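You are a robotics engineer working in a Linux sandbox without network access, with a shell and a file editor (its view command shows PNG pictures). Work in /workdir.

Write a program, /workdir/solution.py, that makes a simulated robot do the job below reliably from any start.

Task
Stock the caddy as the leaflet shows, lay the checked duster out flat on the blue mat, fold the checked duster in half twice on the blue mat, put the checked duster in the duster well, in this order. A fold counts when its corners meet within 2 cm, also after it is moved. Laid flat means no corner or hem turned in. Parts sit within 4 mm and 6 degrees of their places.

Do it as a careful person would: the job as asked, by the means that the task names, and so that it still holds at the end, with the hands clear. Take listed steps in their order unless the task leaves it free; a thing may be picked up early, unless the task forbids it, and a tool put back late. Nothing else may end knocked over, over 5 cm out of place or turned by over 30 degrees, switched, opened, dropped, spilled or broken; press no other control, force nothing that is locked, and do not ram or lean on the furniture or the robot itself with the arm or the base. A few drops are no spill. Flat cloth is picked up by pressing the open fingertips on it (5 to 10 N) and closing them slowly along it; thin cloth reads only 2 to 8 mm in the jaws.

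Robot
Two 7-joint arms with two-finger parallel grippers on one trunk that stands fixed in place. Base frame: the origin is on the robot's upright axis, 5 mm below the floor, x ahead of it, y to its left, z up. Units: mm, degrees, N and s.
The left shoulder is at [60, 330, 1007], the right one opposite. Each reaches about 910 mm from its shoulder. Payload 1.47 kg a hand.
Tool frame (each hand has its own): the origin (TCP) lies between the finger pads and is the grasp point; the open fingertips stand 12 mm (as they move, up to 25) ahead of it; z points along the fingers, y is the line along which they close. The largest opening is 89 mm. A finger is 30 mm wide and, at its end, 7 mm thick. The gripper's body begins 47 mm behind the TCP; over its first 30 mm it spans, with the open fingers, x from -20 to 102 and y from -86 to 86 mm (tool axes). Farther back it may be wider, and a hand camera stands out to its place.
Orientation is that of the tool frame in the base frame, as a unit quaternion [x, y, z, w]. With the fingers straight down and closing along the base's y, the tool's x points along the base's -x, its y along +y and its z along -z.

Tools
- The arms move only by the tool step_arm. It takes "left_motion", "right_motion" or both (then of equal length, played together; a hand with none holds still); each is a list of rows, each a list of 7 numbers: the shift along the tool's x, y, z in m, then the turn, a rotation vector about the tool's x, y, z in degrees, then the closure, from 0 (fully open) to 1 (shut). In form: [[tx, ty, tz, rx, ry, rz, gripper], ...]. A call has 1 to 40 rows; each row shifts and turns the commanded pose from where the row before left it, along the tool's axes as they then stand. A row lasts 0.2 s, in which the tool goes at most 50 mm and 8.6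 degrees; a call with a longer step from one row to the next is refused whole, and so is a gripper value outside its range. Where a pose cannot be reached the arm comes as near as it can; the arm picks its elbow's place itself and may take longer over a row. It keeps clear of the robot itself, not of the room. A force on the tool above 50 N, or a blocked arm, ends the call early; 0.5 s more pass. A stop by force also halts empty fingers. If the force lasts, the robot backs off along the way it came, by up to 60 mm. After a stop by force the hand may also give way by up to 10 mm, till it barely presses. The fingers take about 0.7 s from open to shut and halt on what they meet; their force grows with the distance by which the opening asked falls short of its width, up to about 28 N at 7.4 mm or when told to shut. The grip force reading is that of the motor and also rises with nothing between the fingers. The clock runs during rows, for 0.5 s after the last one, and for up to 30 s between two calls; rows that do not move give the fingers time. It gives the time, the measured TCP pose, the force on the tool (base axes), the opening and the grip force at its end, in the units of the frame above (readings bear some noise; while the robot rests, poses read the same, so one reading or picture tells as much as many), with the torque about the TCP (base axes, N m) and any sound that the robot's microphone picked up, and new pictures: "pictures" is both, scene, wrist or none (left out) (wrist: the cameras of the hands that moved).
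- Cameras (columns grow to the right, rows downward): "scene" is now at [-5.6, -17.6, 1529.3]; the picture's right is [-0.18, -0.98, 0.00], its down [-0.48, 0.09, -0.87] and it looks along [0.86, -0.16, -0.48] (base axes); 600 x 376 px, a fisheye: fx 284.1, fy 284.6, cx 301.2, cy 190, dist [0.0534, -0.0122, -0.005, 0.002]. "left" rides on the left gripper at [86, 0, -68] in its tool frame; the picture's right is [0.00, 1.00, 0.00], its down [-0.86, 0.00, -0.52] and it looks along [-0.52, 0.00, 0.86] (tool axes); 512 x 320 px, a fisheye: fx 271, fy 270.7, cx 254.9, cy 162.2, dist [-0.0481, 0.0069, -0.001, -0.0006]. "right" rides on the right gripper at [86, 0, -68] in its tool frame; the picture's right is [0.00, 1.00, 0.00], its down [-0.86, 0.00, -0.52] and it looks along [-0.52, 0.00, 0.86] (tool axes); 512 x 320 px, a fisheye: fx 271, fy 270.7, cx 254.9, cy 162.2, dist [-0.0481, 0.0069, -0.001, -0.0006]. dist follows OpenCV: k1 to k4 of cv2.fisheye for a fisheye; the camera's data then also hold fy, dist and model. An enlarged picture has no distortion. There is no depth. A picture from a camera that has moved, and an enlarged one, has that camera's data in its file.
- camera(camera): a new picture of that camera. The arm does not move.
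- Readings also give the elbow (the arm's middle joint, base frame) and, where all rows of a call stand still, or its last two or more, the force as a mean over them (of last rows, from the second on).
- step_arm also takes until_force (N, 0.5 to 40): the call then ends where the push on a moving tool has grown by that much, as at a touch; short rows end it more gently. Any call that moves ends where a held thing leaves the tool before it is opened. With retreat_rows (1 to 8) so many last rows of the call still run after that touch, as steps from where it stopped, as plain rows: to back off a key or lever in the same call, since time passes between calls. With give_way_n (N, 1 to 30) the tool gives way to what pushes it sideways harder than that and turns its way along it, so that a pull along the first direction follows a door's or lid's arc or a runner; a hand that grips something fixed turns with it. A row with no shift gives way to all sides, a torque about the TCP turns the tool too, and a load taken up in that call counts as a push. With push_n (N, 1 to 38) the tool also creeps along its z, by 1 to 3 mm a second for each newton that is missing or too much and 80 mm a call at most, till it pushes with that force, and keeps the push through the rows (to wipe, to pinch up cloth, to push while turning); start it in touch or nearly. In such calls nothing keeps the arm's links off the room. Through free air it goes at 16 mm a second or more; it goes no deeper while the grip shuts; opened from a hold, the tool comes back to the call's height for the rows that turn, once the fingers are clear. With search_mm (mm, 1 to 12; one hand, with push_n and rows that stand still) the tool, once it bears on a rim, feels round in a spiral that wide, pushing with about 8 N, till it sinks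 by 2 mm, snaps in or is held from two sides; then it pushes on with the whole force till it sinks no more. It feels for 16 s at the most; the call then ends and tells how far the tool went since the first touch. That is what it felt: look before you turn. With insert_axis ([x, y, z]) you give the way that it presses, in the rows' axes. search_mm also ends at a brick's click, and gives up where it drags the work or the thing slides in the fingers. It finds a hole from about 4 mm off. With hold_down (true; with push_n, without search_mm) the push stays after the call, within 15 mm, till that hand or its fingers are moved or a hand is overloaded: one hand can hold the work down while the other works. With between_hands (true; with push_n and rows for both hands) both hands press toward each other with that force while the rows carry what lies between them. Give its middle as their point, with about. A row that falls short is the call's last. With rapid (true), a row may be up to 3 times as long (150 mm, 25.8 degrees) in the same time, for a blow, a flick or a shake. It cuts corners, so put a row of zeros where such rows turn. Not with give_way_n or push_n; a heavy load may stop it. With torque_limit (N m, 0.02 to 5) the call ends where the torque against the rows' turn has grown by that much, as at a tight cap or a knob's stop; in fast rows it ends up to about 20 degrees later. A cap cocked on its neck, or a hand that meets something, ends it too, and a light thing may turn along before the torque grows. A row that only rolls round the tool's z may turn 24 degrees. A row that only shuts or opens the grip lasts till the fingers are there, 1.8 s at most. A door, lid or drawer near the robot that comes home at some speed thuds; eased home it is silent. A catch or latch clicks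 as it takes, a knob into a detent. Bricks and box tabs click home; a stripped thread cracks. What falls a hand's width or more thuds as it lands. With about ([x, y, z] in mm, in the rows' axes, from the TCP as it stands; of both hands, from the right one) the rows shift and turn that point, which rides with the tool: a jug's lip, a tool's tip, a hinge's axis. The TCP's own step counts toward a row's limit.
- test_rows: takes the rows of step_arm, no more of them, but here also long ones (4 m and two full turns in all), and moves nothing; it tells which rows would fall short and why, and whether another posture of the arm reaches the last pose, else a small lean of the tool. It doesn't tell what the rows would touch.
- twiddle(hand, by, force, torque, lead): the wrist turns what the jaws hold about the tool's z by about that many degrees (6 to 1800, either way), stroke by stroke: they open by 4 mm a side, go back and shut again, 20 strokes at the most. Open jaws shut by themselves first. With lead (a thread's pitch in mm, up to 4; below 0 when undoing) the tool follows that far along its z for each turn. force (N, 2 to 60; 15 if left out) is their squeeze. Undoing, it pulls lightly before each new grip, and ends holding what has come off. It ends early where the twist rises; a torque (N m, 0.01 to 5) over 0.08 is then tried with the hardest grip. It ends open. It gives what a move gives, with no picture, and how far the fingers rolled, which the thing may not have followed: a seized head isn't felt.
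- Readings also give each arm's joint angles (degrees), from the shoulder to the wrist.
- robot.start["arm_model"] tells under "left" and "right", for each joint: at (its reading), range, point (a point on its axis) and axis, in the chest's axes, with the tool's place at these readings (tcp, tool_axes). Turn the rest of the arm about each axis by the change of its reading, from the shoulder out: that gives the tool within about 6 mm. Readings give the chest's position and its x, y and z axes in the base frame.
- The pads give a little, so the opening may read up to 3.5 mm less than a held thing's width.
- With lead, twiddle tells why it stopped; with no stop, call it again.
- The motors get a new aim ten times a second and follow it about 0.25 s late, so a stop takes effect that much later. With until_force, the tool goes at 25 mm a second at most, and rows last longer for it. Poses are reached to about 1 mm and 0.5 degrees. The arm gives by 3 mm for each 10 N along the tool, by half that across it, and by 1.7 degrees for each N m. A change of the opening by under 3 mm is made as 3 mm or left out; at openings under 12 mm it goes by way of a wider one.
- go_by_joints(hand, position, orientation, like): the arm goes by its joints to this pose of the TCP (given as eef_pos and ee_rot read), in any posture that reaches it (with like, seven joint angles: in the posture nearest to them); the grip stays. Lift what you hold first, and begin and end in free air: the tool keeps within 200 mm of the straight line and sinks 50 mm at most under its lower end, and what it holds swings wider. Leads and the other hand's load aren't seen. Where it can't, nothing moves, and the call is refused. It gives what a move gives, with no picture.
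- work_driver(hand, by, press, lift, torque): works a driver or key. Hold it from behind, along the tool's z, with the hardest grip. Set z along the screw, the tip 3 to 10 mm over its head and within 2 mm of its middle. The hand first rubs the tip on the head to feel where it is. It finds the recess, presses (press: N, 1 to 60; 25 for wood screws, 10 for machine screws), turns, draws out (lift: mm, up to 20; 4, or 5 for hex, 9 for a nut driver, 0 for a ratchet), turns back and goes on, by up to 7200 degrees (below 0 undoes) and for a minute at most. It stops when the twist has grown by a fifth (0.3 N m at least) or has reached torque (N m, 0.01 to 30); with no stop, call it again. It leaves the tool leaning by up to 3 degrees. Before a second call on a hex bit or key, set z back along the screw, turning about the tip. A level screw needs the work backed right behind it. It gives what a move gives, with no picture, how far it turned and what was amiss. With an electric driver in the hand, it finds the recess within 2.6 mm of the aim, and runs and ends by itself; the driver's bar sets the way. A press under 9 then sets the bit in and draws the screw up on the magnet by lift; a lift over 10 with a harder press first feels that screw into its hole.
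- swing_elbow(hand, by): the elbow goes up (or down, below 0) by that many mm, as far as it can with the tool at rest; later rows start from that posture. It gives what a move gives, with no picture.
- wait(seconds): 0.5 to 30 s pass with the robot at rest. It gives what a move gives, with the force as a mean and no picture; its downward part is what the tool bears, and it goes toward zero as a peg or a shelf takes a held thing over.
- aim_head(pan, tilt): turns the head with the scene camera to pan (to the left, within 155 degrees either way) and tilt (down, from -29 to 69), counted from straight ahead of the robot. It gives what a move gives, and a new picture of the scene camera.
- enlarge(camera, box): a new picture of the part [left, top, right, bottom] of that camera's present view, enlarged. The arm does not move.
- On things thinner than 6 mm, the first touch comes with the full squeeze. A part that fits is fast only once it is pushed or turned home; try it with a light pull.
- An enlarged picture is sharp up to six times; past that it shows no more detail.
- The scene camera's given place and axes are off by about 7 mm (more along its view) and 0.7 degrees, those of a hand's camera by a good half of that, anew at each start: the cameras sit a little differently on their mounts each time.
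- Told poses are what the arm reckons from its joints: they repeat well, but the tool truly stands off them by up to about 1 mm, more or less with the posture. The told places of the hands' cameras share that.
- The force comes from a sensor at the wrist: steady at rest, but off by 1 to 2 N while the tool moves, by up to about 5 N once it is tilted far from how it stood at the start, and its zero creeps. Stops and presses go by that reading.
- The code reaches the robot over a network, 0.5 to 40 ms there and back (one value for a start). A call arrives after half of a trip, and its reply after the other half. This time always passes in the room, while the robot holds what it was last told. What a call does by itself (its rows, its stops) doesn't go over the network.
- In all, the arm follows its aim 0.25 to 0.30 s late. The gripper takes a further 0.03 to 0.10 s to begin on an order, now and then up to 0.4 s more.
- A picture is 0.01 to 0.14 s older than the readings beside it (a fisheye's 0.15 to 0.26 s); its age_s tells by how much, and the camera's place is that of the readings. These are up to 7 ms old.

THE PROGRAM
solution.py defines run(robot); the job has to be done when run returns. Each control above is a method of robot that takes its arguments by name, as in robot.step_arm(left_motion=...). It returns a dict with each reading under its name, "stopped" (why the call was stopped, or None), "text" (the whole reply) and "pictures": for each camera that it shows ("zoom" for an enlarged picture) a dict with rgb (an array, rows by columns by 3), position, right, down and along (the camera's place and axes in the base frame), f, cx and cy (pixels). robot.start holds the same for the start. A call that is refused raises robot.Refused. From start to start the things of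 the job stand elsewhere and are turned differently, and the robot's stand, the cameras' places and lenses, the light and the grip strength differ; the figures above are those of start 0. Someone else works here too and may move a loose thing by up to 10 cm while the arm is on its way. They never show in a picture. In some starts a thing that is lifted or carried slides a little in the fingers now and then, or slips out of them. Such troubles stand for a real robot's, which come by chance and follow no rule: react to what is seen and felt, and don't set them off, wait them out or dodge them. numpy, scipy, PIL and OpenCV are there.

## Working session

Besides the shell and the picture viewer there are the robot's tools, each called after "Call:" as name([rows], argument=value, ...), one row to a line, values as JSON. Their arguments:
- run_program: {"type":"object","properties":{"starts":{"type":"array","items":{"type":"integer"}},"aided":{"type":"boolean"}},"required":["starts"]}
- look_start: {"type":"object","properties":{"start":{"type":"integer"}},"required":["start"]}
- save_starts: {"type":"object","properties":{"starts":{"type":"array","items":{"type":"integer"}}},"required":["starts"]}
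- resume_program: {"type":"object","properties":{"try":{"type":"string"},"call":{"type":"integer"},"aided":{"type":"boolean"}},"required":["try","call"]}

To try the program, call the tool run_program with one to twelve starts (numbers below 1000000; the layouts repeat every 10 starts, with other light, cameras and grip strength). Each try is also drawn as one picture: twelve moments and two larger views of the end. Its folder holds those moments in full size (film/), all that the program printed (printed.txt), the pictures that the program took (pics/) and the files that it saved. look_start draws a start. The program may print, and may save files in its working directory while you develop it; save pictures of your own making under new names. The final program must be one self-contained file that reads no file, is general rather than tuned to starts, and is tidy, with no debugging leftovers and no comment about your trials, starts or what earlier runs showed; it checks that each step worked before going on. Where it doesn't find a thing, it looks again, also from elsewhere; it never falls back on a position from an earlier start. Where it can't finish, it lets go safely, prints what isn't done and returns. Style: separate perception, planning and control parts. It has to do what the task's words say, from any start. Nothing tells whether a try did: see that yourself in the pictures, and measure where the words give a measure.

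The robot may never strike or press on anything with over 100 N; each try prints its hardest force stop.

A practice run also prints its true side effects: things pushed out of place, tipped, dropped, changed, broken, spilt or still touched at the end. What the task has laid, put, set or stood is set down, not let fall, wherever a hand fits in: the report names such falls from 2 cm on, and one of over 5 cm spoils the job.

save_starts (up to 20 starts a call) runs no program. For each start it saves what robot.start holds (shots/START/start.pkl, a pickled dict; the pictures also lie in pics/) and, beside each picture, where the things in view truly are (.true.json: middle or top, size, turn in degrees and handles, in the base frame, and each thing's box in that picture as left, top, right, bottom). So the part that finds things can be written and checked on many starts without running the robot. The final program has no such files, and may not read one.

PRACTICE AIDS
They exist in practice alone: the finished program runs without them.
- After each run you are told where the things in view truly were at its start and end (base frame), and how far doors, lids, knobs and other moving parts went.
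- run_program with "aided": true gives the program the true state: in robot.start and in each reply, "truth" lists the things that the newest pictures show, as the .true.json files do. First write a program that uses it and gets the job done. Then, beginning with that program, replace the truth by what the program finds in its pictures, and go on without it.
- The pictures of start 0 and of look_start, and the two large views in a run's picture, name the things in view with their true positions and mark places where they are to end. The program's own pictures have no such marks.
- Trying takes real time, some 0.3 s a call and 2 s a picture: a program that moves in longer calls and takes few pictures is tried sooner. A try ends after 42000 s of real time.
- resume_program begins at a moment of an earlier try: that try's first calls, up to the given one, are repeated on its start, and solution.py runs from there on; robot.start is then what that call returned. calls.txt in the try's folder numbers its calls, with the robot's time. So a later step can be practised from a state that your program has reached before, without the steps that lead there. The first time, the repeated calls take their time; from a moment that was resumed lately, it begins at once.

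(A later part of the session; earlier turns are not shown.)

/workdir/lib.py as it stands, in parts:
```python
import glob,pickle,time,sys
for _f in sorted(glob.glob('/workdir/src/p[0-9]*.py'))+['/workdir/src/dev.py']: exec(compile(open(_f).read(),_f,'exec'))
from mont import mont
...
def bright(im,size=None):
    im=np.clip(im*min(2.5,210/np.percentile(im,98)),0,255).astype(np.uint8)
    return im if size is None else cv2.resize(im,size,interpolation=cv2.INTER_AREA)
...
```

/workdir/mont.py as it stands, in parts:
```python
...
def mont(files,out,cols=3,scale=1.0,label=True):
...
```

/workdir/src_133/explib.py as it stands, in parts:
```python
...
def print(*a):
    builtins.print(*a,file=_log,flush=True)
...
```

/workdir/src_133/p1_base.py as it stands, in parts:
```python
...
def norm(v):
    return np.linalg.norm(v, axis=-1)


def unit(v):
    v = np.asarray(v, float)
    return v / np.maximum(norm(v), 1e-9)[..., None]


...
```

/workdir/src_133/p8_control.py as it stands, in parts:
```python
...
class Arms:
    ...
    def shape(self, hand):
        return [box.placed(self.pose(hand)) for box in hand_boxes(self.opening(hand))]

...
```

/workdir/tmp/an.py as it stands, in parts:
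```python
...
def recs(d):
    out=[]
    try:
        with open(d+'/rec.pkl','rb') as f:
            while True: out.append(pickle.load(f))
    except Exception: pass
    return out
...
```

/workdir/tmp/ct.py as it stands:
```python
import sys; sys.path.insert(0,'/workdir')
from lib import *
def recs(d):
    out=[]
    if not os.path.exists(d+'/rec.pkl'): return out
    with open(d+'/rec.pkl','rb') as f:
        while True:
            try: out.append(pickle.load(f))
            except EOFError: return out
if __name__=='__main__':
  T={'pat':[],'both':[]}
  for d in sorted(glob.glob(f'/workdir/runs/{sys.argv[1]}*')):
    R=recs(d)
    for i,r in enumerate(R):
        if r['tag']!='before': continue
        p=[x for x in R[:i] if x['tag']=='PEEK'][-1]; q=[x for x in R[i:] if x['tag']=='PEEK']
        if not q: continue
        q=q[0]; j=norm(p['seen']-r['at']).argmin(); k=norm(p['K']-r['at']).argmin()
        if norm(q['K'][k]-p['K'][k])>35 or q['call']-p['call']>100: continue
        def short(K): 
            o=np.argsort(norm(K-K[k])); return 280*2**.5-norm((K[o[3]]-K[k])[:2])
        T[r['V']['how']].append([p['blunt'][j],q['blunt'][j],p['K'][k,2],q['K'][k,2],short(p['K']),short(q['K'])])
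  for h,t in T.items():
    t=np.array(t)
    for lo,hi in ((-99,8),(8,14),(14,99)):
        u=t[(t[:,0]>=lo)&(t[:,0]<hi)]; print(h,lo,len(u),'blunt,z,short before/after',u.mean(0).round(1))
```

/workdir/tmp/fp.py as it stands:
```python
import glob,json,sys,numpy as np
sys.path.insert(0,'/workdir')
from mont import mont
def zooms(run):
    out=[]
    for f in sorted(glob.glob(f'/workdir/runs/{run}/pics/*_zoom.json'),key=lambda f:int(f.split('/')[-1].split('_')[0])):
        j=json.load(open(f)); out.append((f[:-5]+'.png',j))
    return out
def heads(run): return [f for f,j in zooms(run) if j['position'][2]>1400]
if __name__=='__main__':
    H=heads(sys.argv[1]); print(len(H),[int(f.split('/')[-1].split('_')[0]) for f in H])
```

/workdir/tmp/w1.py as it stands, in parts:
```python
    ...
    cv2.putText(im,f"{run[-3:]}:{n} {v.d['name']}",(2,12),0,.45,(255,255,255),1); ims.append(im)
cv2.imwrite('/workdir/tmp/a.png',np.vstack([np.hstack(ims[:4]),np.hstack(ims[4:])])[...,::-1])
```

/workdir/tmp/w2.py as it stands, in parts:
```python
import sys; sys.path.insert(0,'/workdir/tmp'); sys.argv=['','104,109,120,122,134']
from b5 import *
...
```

```bash
cd /workdir && cat lib.py | head -50; cat mont.py; cat > tmp/l5.py <<'E'
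import sys; sys.path.insert(0,'/workdir'); sys.path.insert(0,'/workdir/tmp')
from fp import *
from lib import *
ims=[]
for r in sys.argv[1:]:
    Z=zooms(r)
    for k in (-13,-9,-6,-5,-4,-3,-2):
        f,j=Z[k]; im=cv2.imread(f)[...,::-1]
        im=cv2.resize(bright(im),(220,220),interpolation=cv2.INTER_AREA).copy(); cv2.putText(im,r[-3:]+':'+f.split('/')[-1][:4],(2,12),0,.42,(255,0,255),1); ims.append(im)
mont(ims,'/workdir/tmp/a.png',7)
E
python3 tmp/l5.py 135_start244 135_start246 135_start247 135_start248
```

```text
import glob,pickle,time,sys
for _f in sorted(glob.glob('/workdir/src/p[0-9]*.py'))+['/workdir/src/dev.py']: exec(compile(open(_f).read(),_f,'exec'))
from mont import mont
DEV['echo']=True
np.set_printoptions(precision=2,suppress=True,linewidth=170)
def load(s): return pickle.load(open(f'/workdir/runs/008_start{s}/views.pkl','rb'))
def tr(S,n): return [t for t in S['truth'] if t['name']==n]
def lv(f,n=None):
    """load a kept view: returns View with .d (dict), .caddy, .mat"""
    if n is not None: f=f'/workdir/runs/{f}/v{n:03d}.pkl'
    d=pickle.load(open(f,'rb')); p=d['picture']; p['rgb']=cv2.imdecode(p['rgb'],1)
    v=View(p,d['mount'],d['white'],[b.placed(Pose(a,R)) for a,R,o in d['hands'].values() for b in hand_boxes(o)])
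    v.d=d; v.caddy=Pose(*d['caddy']) if 'caddy' in d else None; v.mat=Pose(*d['mat']) if 'mat' in d else None; v.img=p['rgb']; v.file=f
    return v
def draw_rims(v,frame,rims,img=None,col=(255,0,255)):
    img=v.img.copy() if img is None else img
    for r in rims:
        for u in v.project(frame(r.points()[0])): cv2.circle(img,(int(u[0]*8),int(u[1]*8)),8,col,-1,cv2.LINE_AA,3)
    return img
def grey(a): return np.dstack([np.clip(a*255,0,255).astype(np.uint8)]*3)
def tf(v,name):
    t=[t for t in v.d['truth'] if t['name']==name]
    return Pose(t[0]['top'],turn_z(t[0]['yaw']+90)) if t else None
def tk(v):
    t=[t for t in v.d['truth'] if t['name']=='checked duster']
    return np.array(t[0]['own_corners']) if t else np.zeros((0,3))
def draw_sil(S,K=(),lines=False,tips=None):
    im=grey(.4+S.lines*8) if lines else np.clip(S.rgb*200/max(1,np.percentile(S.rgb,98)),0,255).astype(np.uint8)
    px=lambda p:tuple(int(round(a)) for a in S.pixels_at(p))
    for t in S.tips() if tips is None else tips:
        for d in (t.onward,t.backward): cv2.line(im,px(t.p),px(t.p+30*d),(255,0,255),1,cv2.LINE_AA)
        cv2.putText(im,f'{t.trueness:.2f}',px(t.p-22*t.inward+[4,-16,0]),0,.5,(255,255,255),1)
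    for k in K: cv2.circle(im,px(S.view.on_level(S.view.project(k),S.frame.p[2])),5,(0,255,0),1)
    return im[70:520,70:590]
def sil(v): return Silhouette(v, v.mat * Pose([-6, -4, 0]), MAT_SIZE / 2 + [7, 10])
def draw_sil(S,K=()):
    im=np.clip(S.rgb*210/max(1,np.percentile(S.rgb,98)),0,255).astype(np.uint8).copy()
    cv2.polylines(im,[S.pixels_at(S.outline).round().astype(np.int32)],True,(255,0,255),1)
    for k in K: cv2.circle(im,tuple(S.pixels_at(k).round().astype(int).tolist()),3,(0,255,0),-1)
    return im[::-1,::-1].copy()
def states(run):
    out=[]
    with open(f'/workdir/runs/{run}/states.pkl','rb') as f:
        while True:
            try: out.append(pickle.load(f))
            except EOFError: return out
def bright(im,size=None):
    im=np.clip(im*min(2.5,210/np.percentile(im,98)),0,255).astype(np.uint8)
    return im if size is None else cv2.resize(im,size,interpolation=cv2.INTER_AREA)
def draw_part(v,part,pose,size=150,half=75,poses=()):
import sys, numpy as np
from PIL import Image, ImageDraw
def mont(files,out,cols=3,scale=1.0,label=True):
    ims=[Image.open(f).convert('RGB') if isinstance(f,str) else Image.fromarray(f) for f in files]
    ims=[i.resize((int(i.width*scale),int(i.height*scale)),Image.LANCZOS) for i in ims]
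    w=max(i.width for i in ims);h=max(i.height for i in ims)
    cols=min(cols,len(ims))
    M=Image.new('RGB',(w*cols,h*((len(ims)+cols-1)//cols)))
    for k,i in enumerate(ims):
        if label and isinstance(files[k],str): ImageDraw.Draw(i).text((2,2),files[k].split('/')[-1][:-4],fill=(255,0,255))
        M.paste(i,(w*(k%cols),h*(k//cols)))
    M.save(out)
if __name__=='__main__':
    mont(sys.argv[4:],sys.argv[1],int(sys.argv[2]),float(sys.argv[3]))
```

View /workdir/tmp/a.png

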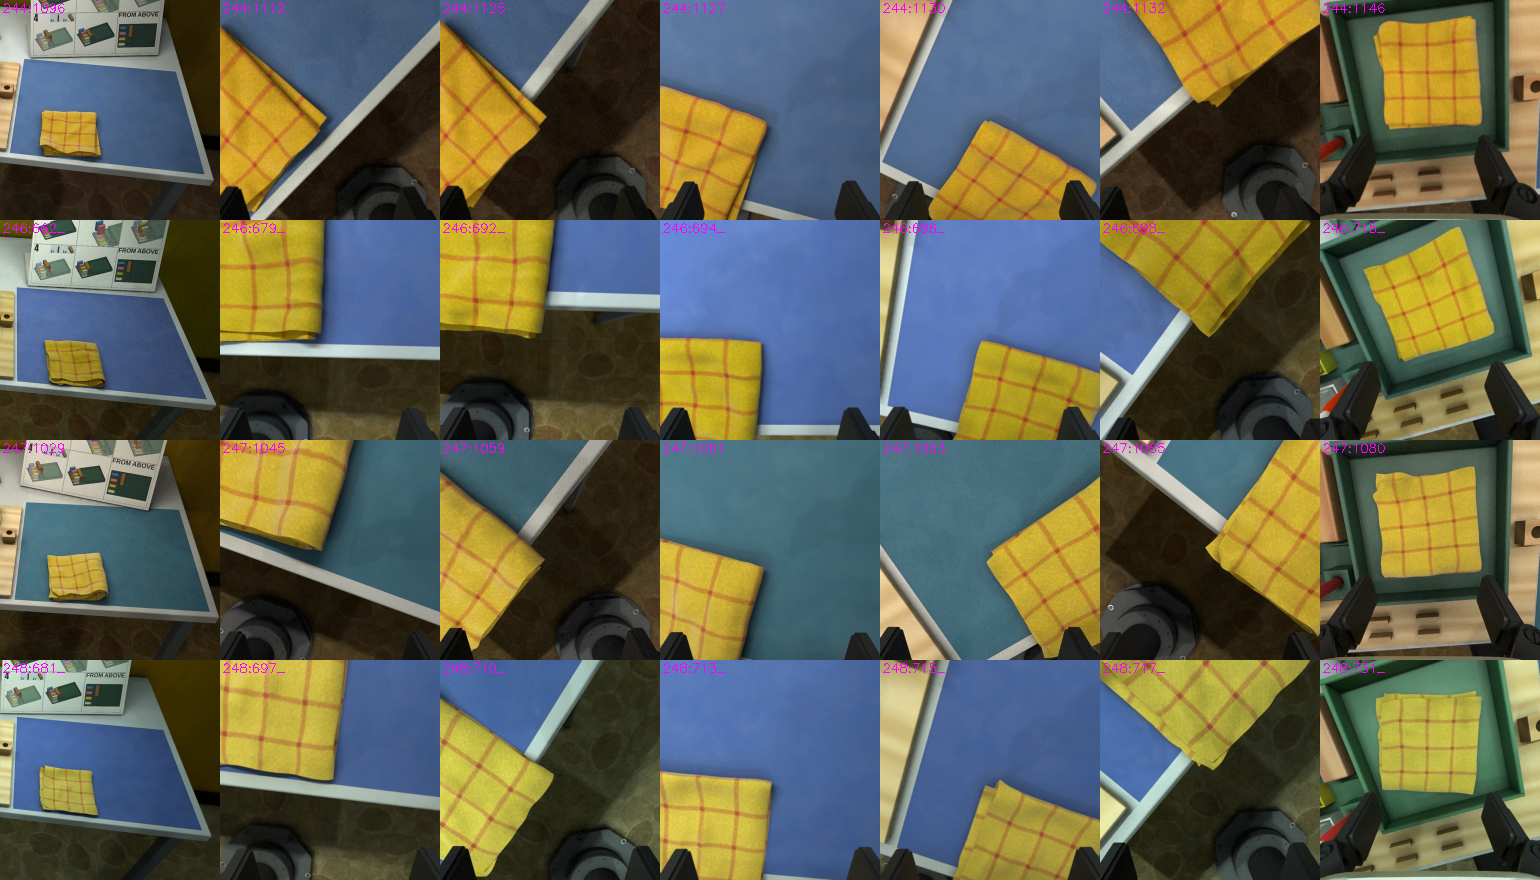

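```bash
cd /workdir && cat > tmp/l6.py <<'E'
import sys; sys.path.insert(0,'/workdir'); sys.path.insert(0,'/workdir/tmp')
from fp import *
from lib import *
C={244:[[813.0, 324.0, 769.0], [810.0, 317.0, 784.0], [819.0, 312.0, 781.0], [812.0, 330.0, 767.0]],
246:[[803.0, 204.0, 759.0], [797.0, 201.0, 763.0], [802.0, 191.0, 750.0], [785.0, 191.0, 752.0]],
247:[[780.0, 401.0, 749.0], [768.0, 395.0, 760.0], [791.0, 400.0, 757.0], [777.0, 401.0, 757.0]],
248:[[792.0, 180.0, 770.0], [802.0, 186.0, 767.0], [806.0, 174.0, 765.0], [806.0, 175.0, 760.0]]}
ims=[]
for s,c in C.items():
    Z=zooms(f'135_start{s}')
    for k in (-13,-12,-10,-8,-7,-3):
        f,j=Z[k]; im=bright(cv2.imread(f)[...,::-1]); H,W=im.shape[:2]
        if j['position'][2]>1400:
            r,g,b=cv2.split(im.astype(float)); m=((r-b)/(r+b+1)>.55)&(r>120)&(g>0.6*r); m=cv2.morphologyEx(m.astype(np.uint8),cv2.MORPH_CLOSE,np.ones((9,9))); n,l,st,ce=cv2.connectedComponentsWithStats(m); i=1+st[1:,4].argmax(); ys,xs=np.nonzero(l==i); q=(ys-xs).argmax(); u=(xs[q]+8,ys[q]-8); h=W//14
        else: u=(W/2,H/2); h=W//6
        im=cv2.resize(cv2.getRectSubPix(im,(2*h,2*h),tuple(map(float,u))),(220,220),interpolation=cv2.INTER_CUBIC); cv2.putText(im,f"{s}:"+f.split('/')[-1][:4],(2,12),0,.42,(255,0,255),1); ims.append(im)
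    f,j=Z[-2]; im=bright(cv2.imread(f)[...,::-1]); 
    d=np.array(c)-j['position']; u=np.stack([d@j['right']/(d@j['along'])*j['f']+j['cx'],d@j['down']/(d@j['along'])*j['f']+j['cy']],1); m=u.mean(0); h=50
    im=cv2.resize(cv2.getRectSubPix(im,(2*h,2*h),tuple(map(float,m))),(220,220),interpolation=cv2.INTER_CUBIC)
    for a,col in zip(u,((0,255,0),(255,0,255),(0,255,255),(255,255,255))): cv2.circle(im,tuple(((a-m)*110/h+110).astype(int).tolist()),2,col,-1)
    ims.append(im)
print(j, H,W)
mont(ims,'/workdir/tmp/a.png',7)
E
python3 tmp/l6.py
```

```text
{'position': [720.6, 129.6, 968.9], 'right': [-0.2893, -0.9572, 0.005], 'down': [-0.9391, 0.2849, 0.1923], 'along': [-0.1855, 0.051, -0.9813], 'f': 306.7, 'cx': 262.4, 'cy': 260.9, 'age_s': 0.179} 512 512
```

View /workdir/tmp/a.png

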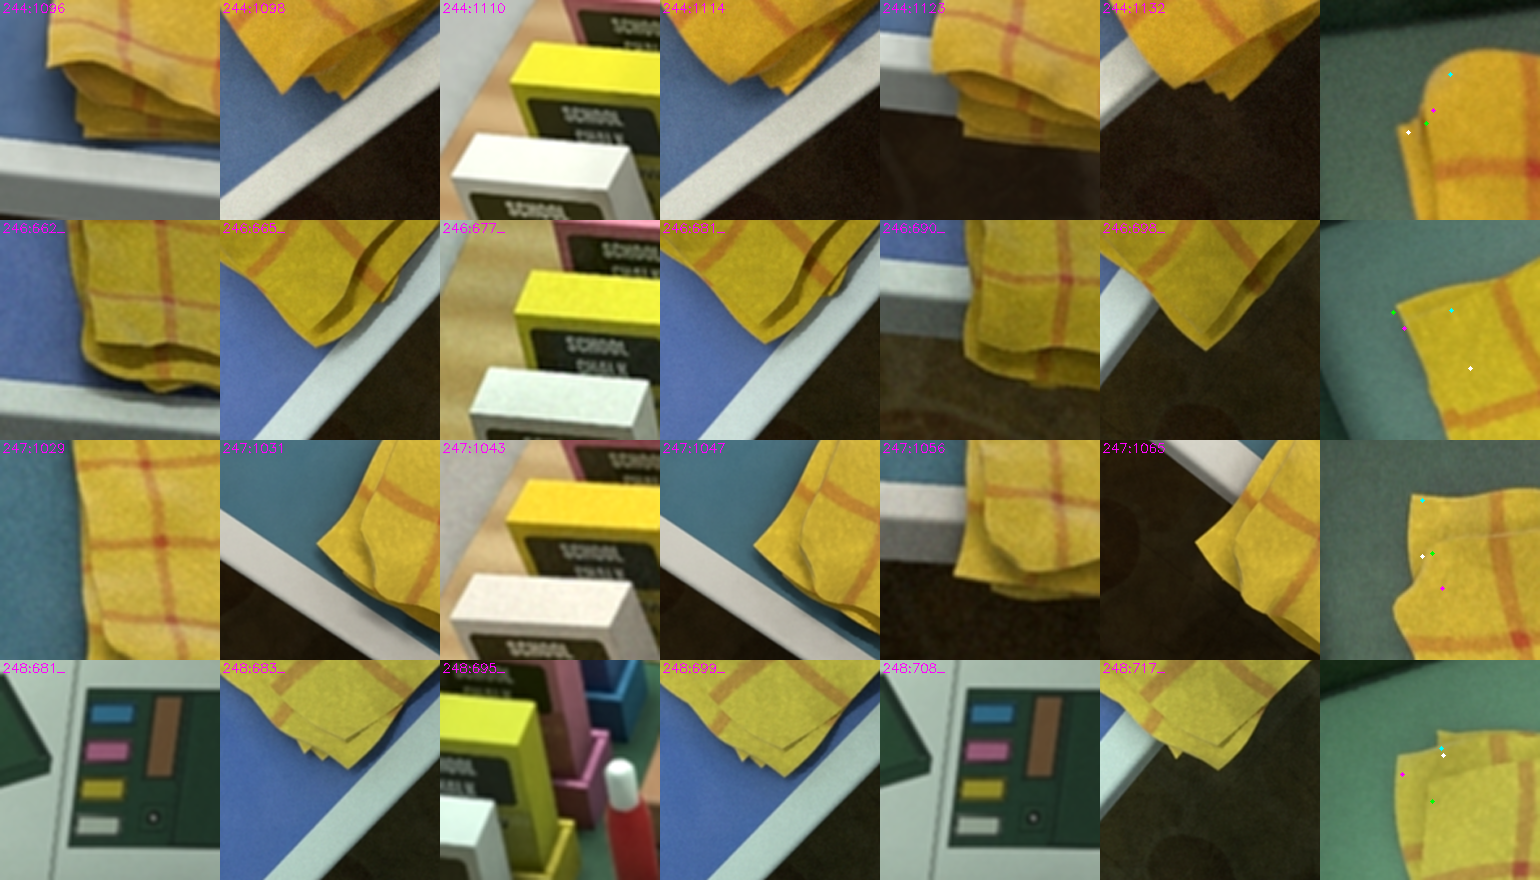

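```bash
cd /workdir; cat src/dev.py; cat tmp/b5.py
```

```text
# ---------------- DEV ONLY ----------------
import pickle, builtins, time, traceback, os
np.set_printoptions(precision=1, suppress=True, linewidth=200)
DEV = dict(truth={}, time=0.0, calls=0, n=0, log=None, all=[])
def _f(a):
    if isinstance(a, (float, np.floating)): return f"{a:.2f}"
    if isinstance(a, Pose): return f"<{a.p} yaw {a.yaw:.1f} z {a.R[:,2].round(2).tolist()}>"
    if isinstance(a, (list, tuple)): return "[" + " ".join(_f(x) for x in a) + "]"
    if isinstance(a, dict): return "{" + " ".join(f"{k}:{_f(x)}" for k, x in a.items()) + "}"
    return str(a)
def log(*a):
    if DEV["log"] is None: return builtins.print(*map(_f, a)) if DEV.get("echo") else None
    builtins.print(f"c{DEV['calls']} t{DEV['time']:.0f}", *map(_f, a), file=DEV["log"], flush=True)
class Spy:
    def __init__(self, robot):
        self.robot, self.start, self.Refused = robot, robot.start, robot.Refused
        DEV["log"] = open("log.txt", "w"); self.note(robot.start)
    def note(self, r):
        DEV["time"] = r.get("time", DEV["time"])
        if "left_elbow" in r:
            with open("states.pkl", "ab") as f: pickle.dump(dict(call=DEV["calls"], **{k: v for k, v in r.items() if k.startswith(("left_", "right_"))}), f)
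        if r.get("pictures") and r.get("truth"):
            DEV["all"] = r["truth"]
            for t in r["truth"]: DEV["truth"][t["name"]] = t
    def __getattr__(self, name):
        def call(**kw):
            r = getattr(self.robot, name)(**kw); DEV["calls"] += 1; self.note(r); return r
        return call
def keep_view(name, picture, view, cams):
    DEV["n"] += 1; view.number = DEV["n"]
    site = DEV.get("site")
    fr = {k: (f.p, f.R) for k, f in (("caddy", site.caddy), ("mat", site.mat)) if f is not None} if site else {}
    pic = dict(picture); pic["rgb"] = cv2.imencode(".png", picture["rgb"])[1]
    pickle.dump(dict(name=name, picture=pic, mount=cams.mounts[name], mounts=cams.mounts, white=cams.whites[name], truth=DEV["all"], call=DEV["calls"], tag=DEV.get("tag"),
                     hands={h: (cams.arms.pose(h).p, cams.arms.pose(h).R, cams.arms.opening(h)) for h in HANDS}, **fr), open(f"v{DEV['n']:03d}.pkl", "wb"))
def true_frame(name):
    t = DEV["truth"].get(name)
    return t and Pose(t["top"], turn_z(t["yaw"] + 90))
def off_truth(frame, name):
    t = true_frame(name)
    return None if t is None else np.r_[frame.p - t.p, wrap(frame.yaw - t.yaw)]
def true_corners():
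    t = DEV["truth"].get("checked duster")
    return None if t is None else np.array(t["own_corners"])
def guarded(main):
    def run(robot):
        try: main(Spy(robot))
        except Exception as e:
            log(traceback.format_exc()); builtins.print("EXC", repr(e)[:200])
    return run
def cloth_truth(mat):
    t = DEV["truth"].get("checked duster")
    return "" if t is None else str(mat.local(true_corners()).round().astype(int).tolist()).replace(" ", "") + f" open {t['lies_open']} top {int(t['top_z'] - mat.p[2])}"
def log_cloth(D, sheet):
    log("LOOK", sheet.view.number, f"share {sheet.share:.2f}", sheet.sides().round().astype(int), f"rag {sheet.raggedness():.0f}", "|", cloth_truth(D.mat))
def log_truth(D, tag):
    if not DEV["truth"]: return
    DEV["tag"] = tag; v = D.site.cameras.look("scene", D.mat.p if norm(D.arms.pose("left").p - D.site.caddy.p) > 150 else D.site.caddy.p, 300)
    log("  ", tag, v.number, cloth_truth(D.mat))
def spread_of(tag):
    K = true_corners(); d = norm(K[:, None] - K); M = DEV["site"].mat; L = M.local(K)
    if tag == "F1":
        o = np.argsort(L[:, 1]); log("RESULT F1", (L[o[0]] - L[o[1]]).round(), (L[o[2]] - L[o[3]]).round(), round(d[o[0], o[1]]), round(d[o[2], o[3]]))
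    else: log("RESULT", tag, round(d.max()), str((L - at_height(L.mean(0), L[:, 2].min())).round().astype(int).tolist()).replace(" ", ""))
def part_error(part, pose, full=False):
    T = [t for t in DEV["all"] if t["name"].split()[-1] == part.name.split()[-1]]
    if pose is None or not T: return "-"
    t = min(T, key=lambda t: norm(pose.p - t["centre"])); tilt = np.degrees(np.arccos(np.clip(pose.R[2, 2], -1, 1)))
    if full: return f"{pose.p - t['centre']} yaw {wrap(pose.yaw - t['yaw'] + 90, 180):.1f} tilt {tilt:.0f}/{t['tilt']}"
    return f"{norm(pose.p - t['centre']):.1f}" + (f"(t{tilt:.0f}/{t['tilt']})" if abs(tilt - t["tilt"]) > 3 else "")
def record(D, tag, what):
    if not DEV["truth"]: return
    rec = dict(tag=tag, call=DEV["calls"], F=DEV.get("F"), V={k: DEV.get(k) for k in ("how", "v1", "v2")})
    if tag in ("pinched", "first"):
        log_truth(D, tag); rec.update(points={h: D.mat.local(p.point) for h, p in what.items()}, tilt={h: p.tilt for h, p in what.items()}, op={h: D.arms.opening(h) for h in what})
    elif tag in ("FLAT", "PEEK"): rec.update(seen=D.mat.local([c.p for c in what]), blunt=[c.bluntness for c in what], quad=D.mat.local([c.p for c in DEV["quad"].corners]), qn=DEV["quad"].view.number)
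    elif what is None: rec.update(at=D.mat.local(DEV["at"]))
    else: rec.update(seen=D.mat.local([c.p for c in what.corners]), share=what.share, rag=what.raggedness(), probes=DEV.get("probes"))
    K = D.mat.local(true_corners()); t = DEV["truth"]["checked duster"]; rec.update(K=K, n=DEV["n"], open=t["lies_open"], top=t["top_z"] - D.mat.p[2])
    d = norm(K[:, None] - K)
    if tag in ("F1", "TURNED", "F2", "READY", "WELL", "PROBED", "WPROBED"): log("RESULT", tag, np.sort(d, 1)[:, 1].max().round() if tag in ("F1", "TURNED") else d.max().round(), cloth_truth(D.mat) if tag == "WELL" else "")
    with open("rec.pkl", "ab") as f: pickle.dump(rec, f)
def joints(D, tag): log("J", tag, [np.round(D.arms.state[f"{h}_joint angles"]).astype(int).tolist() for h in HANDS])
def wrists(D, tag, r=60, hands=HANDS):
    DEV["tag"] = tag; v = [D.site.cameras.look(h, D.arms.pose(h)([0, 0, 25]), r).number for h in hands] if tag in DEV.get("shots", ()) else None
    log("  ", tag, v, cloth_truth(D.mat) if v else "", [D.mat.local(D.arms.pose(h)([0, 0, 25])) for h in HANDS], [D.arms.opening(h) for h in HANDS], [D.arms.force(h) for h in HANDS])
import sys; sys.path.insert(0,'/workdir/tmp')
from sf import *
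rows=[]
for d in sorted(sum((glob.glob(f'/workdir/runs/{a}_*') for a in sys.argv[1].split(',')),[])):
    if not os.path.exists(d+'/rec.pkl'): continue
    for r in recs(d):
        t=r['tag']
        if t=='FLAT': fl=r; o=[norm(fl['K'][:,:2]-fl['seen'][k][:2]).argmin() for k in range(4)]
        if t=='F1': f1=r
        if t=='TURNED': tu=r; lt=r['K'][o[2],0]<r['K'][o[1],0]; idx=[1,0,3,2] if lt else [2,3,0,1]; L=[o[k] for k in idx]
        if t=='F2':
            F=r['F']; j=0 if lt else 1; S=np.array([1,1 if lt else -1,1]); K=r['K'][L]
            if norm(K[:,None]-K).max()>38: row={}; continue
            row=dict(run=d.split('/')[-1].replace('start',''),d=d,lt=lt,F=F,K=K*S,sp=norm(K[:,None]-K).max(),f1=f1,tu=tu,L=L,j=j,S=S,r=r)
            row.update(ef=(F['K1'][L[:2]]-F['pulled'][j])*S,eh=(F['K0'][L[2:]]-F['held'][j])*S*[-1,1,1],res=(F['aimed']-F['pulled'])[j]*S,endf=(K[:2]-F['pulled'][j])*S,endh=(K[2:]-F['aimed'][j])*S,
               d1=np.array([norm(X['K'][L[a]]-X['K'][L[a+1]]) for a in (0,2) for X in (f1,tu,r)]))
            row['c']=(K[2:].mean(0)-K[:2].mean(0))*S; C=K.copy(); C[2:,:2]-=(K[2:].mean(0)-K[:2].mean(0))[:2]; row['best']=norm(C[:,None]-C).max()
            rows.append(row)
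        if t in('PROBED','WELL'): row[t]=r
if __name__=='__main__':
  for r in rows:
    if r['sp']>19: print(r['run'],r['F']['n0'],round(r['sp']),'best',round(r['best']),'d',f(r['d1']),*[x for k in ('ef','endf','eh','endh') for x in ('|'+k,f(r[k][:,:2]))],'res',f(r['res'][:2]),'c',f(r['c']))
  for k in ('ef','endf','eh','endh','res','c','sp','best','d1'):
    X=np.array([r[k] for r in rows]); print(k,X.mean(0).round(1).tolist(),X.std(0).round(1).tolist())
  print(len(rows),sum(r['sp']>20 for r in rows),sum(r['best']>20 for r in rows))
```

```bash
cd /workdir && for b in 104,109 120,122 134; do echo == $b; python3 tmp/b5.py $b | tail -10; done; for b in 104 109 120 122 134; do echo == $b; for d in runs/${b}_*; do echo -n "${d##*start}:$(grep -c 'width' $d/log.txt)/$(grep -c ' FLAT' $d/log.txt)/$(grep 'RESULT WELL' $d/log.txt | tail -1 | awk '{print int($5)}') "; done; echo; done
```

```text
== 104,109
ef [[2.0, -0.1, 5.8], [-0.8, -0.1, 10.2]] [[3.2, 3.0, 4.2], [3.3, 3.4, 5.2]]
endf [[3.3, 1.7, 3.1], [1.6, 1.8, 6.3]] [[3.8, 3.3, 2.4], [2.9, 4.4, 3.8]]
eh [[-1.0, -1.3, 5.9], [-3.3, -0.7, 1.1]] [[3.9, 3.9, 6.7], [3.8, 4.2, 7.2]]
endh [[1.5, 2.0, 8.6], [1.0, -1.1, 12.1]] [[4.9, 4.1, 4.3], [4.4, 5.3, 6.4]]
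res [2.7, 0.2, 0.0] [0.8, 1.2, 0.0]
c [1.5, -1.1, 5.6] [4.5, 4.1, 3.4]
sp 15.0 5.9
best 12.8 6.6
d1 [8.9, 9.0, 7.6, 10.5, 10.6, 9.8] [5.2, 5.3, 4.5, 5.0, 4.8, 5.7]
23 4 4
== 120,122
ef [[1.2, -1.3, 5.8], [-1.5, -1.6, 9.5]] [[4.0, 3.1, 4.4], [5.5, 3.2, 5.0]]
endf [[2.9, -0.1, 3.1], [1.1, -0.5, 5.9]] [[5.8, 3.6, 2.3], [6.6, 3.7, 3.3]]
eh [[-0.4, -0.7, 8.3], [-1.5, -2.7, 5.2]] [[3.4, 4.5, 9.6], [5.4, 3.8, 7.4]]
endh [[2.5, 2.0, 6.2], [2.4, -1.5, 7.7]] [[6.7, 5.4, 3.9], [5.8, 5.8, 3.7]]
res [3.3, -0.1, 0.0] [0.9, 1.1, 0.0]
c [3.8, 0.5, 2.5] [6.1, 4.3, 2.7]
sp 16.5 5.5
best 13.3 5.9
d1 [10.6, 10.3, 9.5, 9.8, 9.9, 10.2] [5.5, 5.5, 5.5, 5.1, 5.8, 6.2]
23 7 3
== 134
ef [[0.7, 0.4, 5.0], [0.8, -2.2, 9.7]] [[3.0, 3.4, 4.2], [3.3, 4.2, 5.5]]
endf [[3.3, 2.1, 3.3], [4.0, 1.2, 5.1]] [[3.6, 3.5, 2.5], [5.4, 3.0, 2.9]]
eh [[0.0, -0.0, 7.3], [-1.5, -3.4, 2.5]] [[2.0, 2.6, 6.5], [4.5, 3.8, 6.8]]
endh [[2.2, 1.6, 6.8], [3.5, -1.9, 9.9]] [[6.6, 3.8, 3.5], [5.1, 2.7, 5.2]]
res [3.5, 0.4, 0.0] [0.5, 1.0, 0.0]
c [2.7, -1.4, 4.2] [5.0, 3.1, 2.8]
sp 14.5 5.4
best 11.9 6.5
d1 [10.2, 9.8, 7.1, 8.7, 8.4, 9.6] [5.0, 4.7, 2.8, 6.1, 6.0, 7.7]
12 2 2
== 104
110:3/1/16 111:5/1/19 112:5/1/13 113:7/1/30 114:6/1/6 115:3/1/19 116:8/1/11 117:2/1/10 118:10/1/17 119:5/1/6 122:4/1/9 124:2/1/9 
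== 109
130:2/1/17 131:0/0/ 132:5/1/11 133:4/1/26 134:3/1/11 135:3/1/16 136:3/1/15 137:12/1/20 138:9/1/13 139:10/1/15 141:4/1/19 143:9/1/12 
== 120
184:4/1/11 186:7/1/9 190:10/2/13 191:6/1/24 192:3/1/17 193:13/1/17 194:27/2/22 195:6/1/12 196:6/1/14 197:2/1/18 198:5/1/13 199:28/1/121 
== 122
200:7/0/ 201:3/1/14 202:34/2/16 203:28/2/32 204:1/0/ 205:7/1/12 206:4/1/18 207:5/1/12 208:7/1/17 209:4/1/11 211:3/1/24 214:6/1/22 
== 134
230:14/2/9 231:3/1/20 232:5/1/17 233:24/2/24 234:10/1/13 235:3/1/10 236:4/1/18 237:5/1/9 238:7/1/23 239:3/1/16 
```

```bash
cd /workdir && cat tmp/sf.py | head -20; cat > tmp/b6.py <<'E'
import sys; sys.path.insert(0,'/workdir/tmp')
sys.argv=[sys.argv[0],'104,109,120,122,134']
from sf import *
rows=[]
for d in sorted(sum((glob.glob(f'/workdir/runs/{a}_*') for a in sys.argv[1].split(',')),[])):
    if not os.path.exists(d+'/rec.pkl'): continue
    npass=0
    for r in recs(d):
        t=r['tag']
        if t=='FLAT': fl=r; npass+=1; o=[norm(fl['K'][:,:2]-fl['seen'][k][:2]).argmin() for k in range(4)]
        if t=='F1': f1=r
        if t=='TURNED': tu=r; lt=r['K'][o[2],0]<r['K'][o[1],0]; idx=[1,0,3,2] if lt else [2,3,0,1]; L=[o[k] for k in idx]
        if t=='F2':
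            K=r['K'][L]
            if norm(K[:,None]-K).max()>38: row={}; continue
            q=fl['quad']; inw=unit(q.mean(0)-q); rec=((fl['K'][o]-q)*inw).sum(1)
            row=dict(run=d.split('/')[-1].replace('start',''),d=d,npass=npass,lt=lt,L=L,idx=idx,bl=np.array(fl['blunt'])[idx],z=fl['K'][L,2],rec=rec[idx],F2=r,F1=f1,TU=tu,FL=fl); rows.append(row)
        if t in('PROBED','WELL'): row[t]=r
def D(K): return norm(K[:,None]-K)
if __name__=='__main__':
  for r in sorted(rows,key=lambda r:-D(r.get('WELL',r['F2'])['K']).max()):
    L=r['L']; E=D(r.get('WELL',r['F2'])['K'][L]); a=D(r['F1']['K'][L])
    print(r['run'],r['npass'],'LR'[not r['lt']],''.join(map(str,L)),'bl',*(f'{x:3.0f}' for x in r['bl']),' z',*(f'{x:2.0f}' for x in r['z']),' rec',*(f'{x:3.0f}' for x in r['rec']),f" F1 {a[0,1]:2.0f} {a[2,3]:2.0f} F2 {D(r['F2']['K']).max():2.0f} W {E.max():2.0f}{'' if 'WELL' in r else '*'}",''.join(map(str,np.unravel_index(E.argmax(),E.shape))))
E
python3 tmp/b6.py
```

```text
import sys; sys.path.insert(0,'/workdir/tmp')
from ct import *
def f(a): return str(np.round(a).astype(int).tolist()).replace(' ','').replace('],[',' ').replace('[','').replace(']','')
def folds(run,tag):
  for d in sorted(glob.glob(f'/workdir/runs/{run}*')):
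    for r in recs(d):
        if r['tag']!=tag: continue
        F=r['F']; K1=F['K1']; o=np.argsort(K1[:,0]); held,free=o[:2],o[2:]
        if tag=='F1': held=held[np.argsort(-K1[held,1])]; free=free[np.argsort(-K1[free,1])]; s=[0,1]
        else: s=[0,0]
        yield d,r,F,held,free,s
if __name__=='__main__':
 for tag in ('F1','F2'):
  T=[]
  for d,r,F,held,free,s in folds(sys.argv[1],tag):
        G=np.array([F['grips'][h] for h in HANDS]); jaw=(F['held']-G)*[-1,1,1]
        row=[(F['K0'][held]-F['held'][s]),F['K2'][held]-np.array(F['tips2'])[s]-jaw[s],(r['K']-F['K2'])[held],F['K1'][free]-F['pulled'][s],(r['K']-F['K1'])[free],(F['aimed']-F['pulled'])[s],r['K'][held]-r['K'][free]]; T.append(row)
        if len(sys.argv)<3: print(d[-3:].strip('t'),tag,F['n0'],*F['op'],*[n+' '+f(a if n=='|ERR' else a[:,:2]) for n,a in zip(('peek','|jaw','|rel','|trk','|moved','|aimed','|ERR'),row)])
  if len(T)>2:
    for n,m,s in zip(('peek','jaw','rel','trk','moved','aimed','ERR'),np.median(T,0),1.48*np.median(np.abs(T-np.median(T,0)),0)): print('  ',n,f(m),'+-',f(s),end=';')
122_203 2 L 2301 bl   3   2   9   6  z  3  0 18  0  rec   9   4   2  20  F1 19 13 F2 31 W 32 12
104_113 1 L 2103 bl  -0   2   8   4  z  4  1  1  1  rec   3   4   5   9  F1 17 19 F2 28 W 30 03
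134_233 1 R 2301 bl   6  10   5   9  z 14  9  1  1  rec   4  12  13  23  F1 10 23 F2 27 W 27* 23
109_133 1 L 3210 bl  11  12   4  -1  z 15  8  2  2  rec  12   5   2   3  F1 18 17 F2 27 W 26 13
122_211 1 R 2301 bl   8   8   7  10  z 11  8  2 12  rec   3   1   3  11  F1 14  7 F2 18 W 24 03
120_194 1 R 2301 bl   1   9   4   7  z  4 13  1 11  rec   8   1   1   4  F1  9 21 F2 24 W 24* 23
134_233 2 L 2103 bl  -1   2   1   6  z  1  1  1 10  rec   4   8  -2   7  F1 15 17 F2 24 W 24 03
120_191 1 L 2103 bl  12  15   6  16  z  6  8  1 13  rec  10   6   1  23  F1  2 25 F2 22 W 24 23
134_238 1 R 1032 bl  -0   8  11  10  z  3  2  9 15  rec   6   9   5   7  F1 17  7 F2 10 W 23 03
120_194 2 R 2301 bl   9   4  -2  16  z 14  4  1 20  rec   7  -3  -0  20  F1  5 14 F2 20 W 22 23
122_214 1 L 1230 bl   6   5   2   7  z  1  8  1 11  rec  21   6   3   4  F1 18  3 F2 21 W 22 02
109_137 1 L 3210 bl  14   3   3  -5  z  9  2  2  7  rec  12   1   6   0  F1 17 17 F2 23 W 20 03
134_231 1 R 0321 bl   8   7   3  13  z  8 12  2  8  rec   1   2   3  12  F1  8  4 F2 14 W 20 03
122_203 1 L 1032 bl  11   6  13   9  z 12  0  9 12  rec  10   8   0   9  F1 18 11 F2 19 W 19* 13
104_111 1 L 1230 bl  12   7   3   4  z 10  6  2  6  rec   6   4   3   5  F1  3 10 F2 10 W 19 12
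109_141 1 L 3210 bl  10   1  14   3  z 17  3 10  7  rec  10  -2   3   2  F1  8 10 F2 14 W 19 03
104_115 1 L 0321 bl   5   6   1   8  z  2  2  3  9  rec   9  12  -5   6  F1 18  8 F2 16 W 19 13
134_236 1 L 0123 bl   6  -2   6  17  z  9  3  2 12  rec  14  -5  -0  24  F1 14 11 F2 12 W 18 13
122_206 1 L 2301 bl   1  17   1   9  z  1 13  1 10  rec   4   6  -2  11  F1 15 11 F2 22 W 18 12
120_197 1 L 0123 bl   7   4   3   9  z  6  2  2 12  rec   3   2   2   9  F1 19  9 F2 21 W 18 12
104_118 1 L 0123 bl  17   2  -1  -0  z 10  1  1  1  rec  18   4  -8   6  F1  6 13 F2 18 W 17 03
120_193 1 R 2103 bl   6   2   4  15  z  7  1  1 20  rec  -2   2   4  22  F1 18  8 F2 16 W 17 01
134_232 1 L 0321 bl   5  15  10  10  z  4  7  1 13  rec  12   7   8  11  F1  5  6 F2 14 W 17 02
120_192 1 L 0321 bl   6   3   6  10  z 11  2  2 12  rec  10   3   6   5  F1  3  6 F2 10 W 17 23
109_130 1 L 2103 bl   7   9   5   4  z 11  8  1  2  rec   5  -1   5   3  F1  7 21 F2 26 W 17 23
122_208 1 R 3210 bl   5   4  -2   7  z  5 -1 -1 10  rec   8   1   1   4  F1  6  6 F2 10 W 17 02
104_110 1 L 2301 bl   0   5   3   6  z  1  1  1  4  rec   0  -0   3  14  F1  9 12 F2 20 W 16 03
134_239 1 R 0321 bl   0   5   7   7  z  4  0  0  3  rec  -0   2   8  10  F1 18 13 F2 14 W 16 03
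109_135 1 L 0321 bl   3   4  -1  12  z  8  1  1 16  rec   6   5  -5  12  F1 13 11 F2 12 W 16 23
122_202 2 R 1032 bl   2  -1   5  10  z  0  0  0 14  rec  11  -1   3  12  F1 14  7 F2 16 W 16 02
109_136 1 L 3210 bl   3   3   3   1  z  4  1  2  2  rec   7   0  -4  -1  F1  5  7 F2 11 W 15 13
109_139 1 L 2103 bl  -5  10   6   7  z  2  8  3  8  rec  17   6   5   6  F1 12  8 F2 15 W 15 02
120_196 1 R 2103 bl   2   5   8   6  z  1  1  1  2  rec   5   2   9   9  F1 13 11 F2 16 W 14 13
122_201 1 L 2103 bl   4  10   5   9  z  2 12  2 12  rec   6   3   0   6  F1  6  7 F2 11 W 14 02
120_190 2 R 3210 bl   6   2   5  12  z  6  0  0 12  rec   8  -3  12   9  F1  5 14 F2 13 W 13 12
104_112 1 L 0123 bl   3   4   5  16  z  6  2  2 10  rec   2  -1   4  24  F1  6  7 F2 13 W 13 03
109_138 1 L 3210 bl   2   8  12   5  z  1  4  8 14  rec  12   9   0   9  F1  6 13 F2 16 W 13 03
120_198 1 L 2103 bl  11   2   6  18  z 10  3  1 18  rec   7   1   4  13  F1 13  5 F2 14 W 13 13
134_234 1 R 0123 bl  -1  13   0  10  z  2 12  1 13  rec   1   5   0  10  F1 11  9 F2 13 W 13 03
109_143 1 L 0123 bl   2   2   6   4  z  7  2  5 10  rec   1  -0  -3   4  F1  6  7 F2 13 W 12 03
120_195 1 R 1032 bl   3  -1  11   9  z  1  1  8  8  rec  10  -2   5   9  F1  7  6 F2 12 W 12 03
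122_207 1 L 2103 bl   6   5   8  17  z 11  2  2 17  rec   6  17   1  14  F1  4 14 F2 20 W 12 02
122_205 1 L 3210 bl  10  12  12  14  z 15  9  7  7  rec  13   7   3  11  F1 12  7 F2 14 W 12 03
122_209 1 R 3012 bl  -3   3   4   9  z  5  1  3 12  rec   2  -2   2   6  F1  7  7 F2  9 W 11 12
109_134 1 L 0321 bl   2  12   6  10  z  3 14  4 18  rec  12   3   2   9  F1  2  2 F2 12 W 11 03
104_116 1 L 0123 bl   8  10   5  11  z 17  1  1 10  rec   9  11   0  13  F1  9 17 F2  7 W 11 03
120_184 1 R 2301 bl   7   5   4  15  z 13  5  2 19  rec   5  -2   1  20  F1  6  7 F2  7 W 11 13
109_132 1 L 1230 bl  10   3  -2   9  z  9  5  3 16  rec   8   1  -5   3  F1  1 11 F2  8 W 11 03
134_235 1 L 0321 bl  -1   9  -1  10  z  2  8  2 13  rec   5   4  -4   6  F1  5  5 F2 16 W 10 02
104_117 1 L 0123 bl   2   2   3  11  z  1  1  1  8  rec   2   5  -1  13  F1 14  4 F2 11 W 10 03
120_186 1 R 1032 bl   5   6   4  11  z  8  2  2 14  rec   7   2   1   7  F1  7  7 F2 12 W  9 12
104_122 1 L 2103 bl   1   7  11  12  z  9  6  3 16  rec   2   4   3   9  F1  4  4 F2 12 W  9 03
134_237 1 R 2103 bl   0   1   6  10  z  2  2  3 14  rec   1  -2  -0  12  F1 10  4 F2  9 W  9 03
104_124 1 L 3012 bl  10   3   2  12  z 16  2  2 13  rec  12  -1   3   8  F1  2 13 F2 11 W  9 23
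134_230 1 L 1230 bl  14   9  11  13  z 16  2  9 18  rec  18   3   3   6  F1  2  4 F2  9 W  9* 03
134_230 2 L 0123 bl   8   1  -1  14  z 14  4  8 21  rec  10  -7  -6   8  F1  6  1 F2 11 W  9 02
104_119 1 L 2103 bl   4   2   3   8  z  4  2  1 11  rec   4   4  -4   1  F1 11  3 F2 11 W  6 03
104_114 1 L 0321 bl   7   5   7  12  z  7  3  3 16  rec   8   2  -0  10  F1  6  9 F2 10 W  6 02
```

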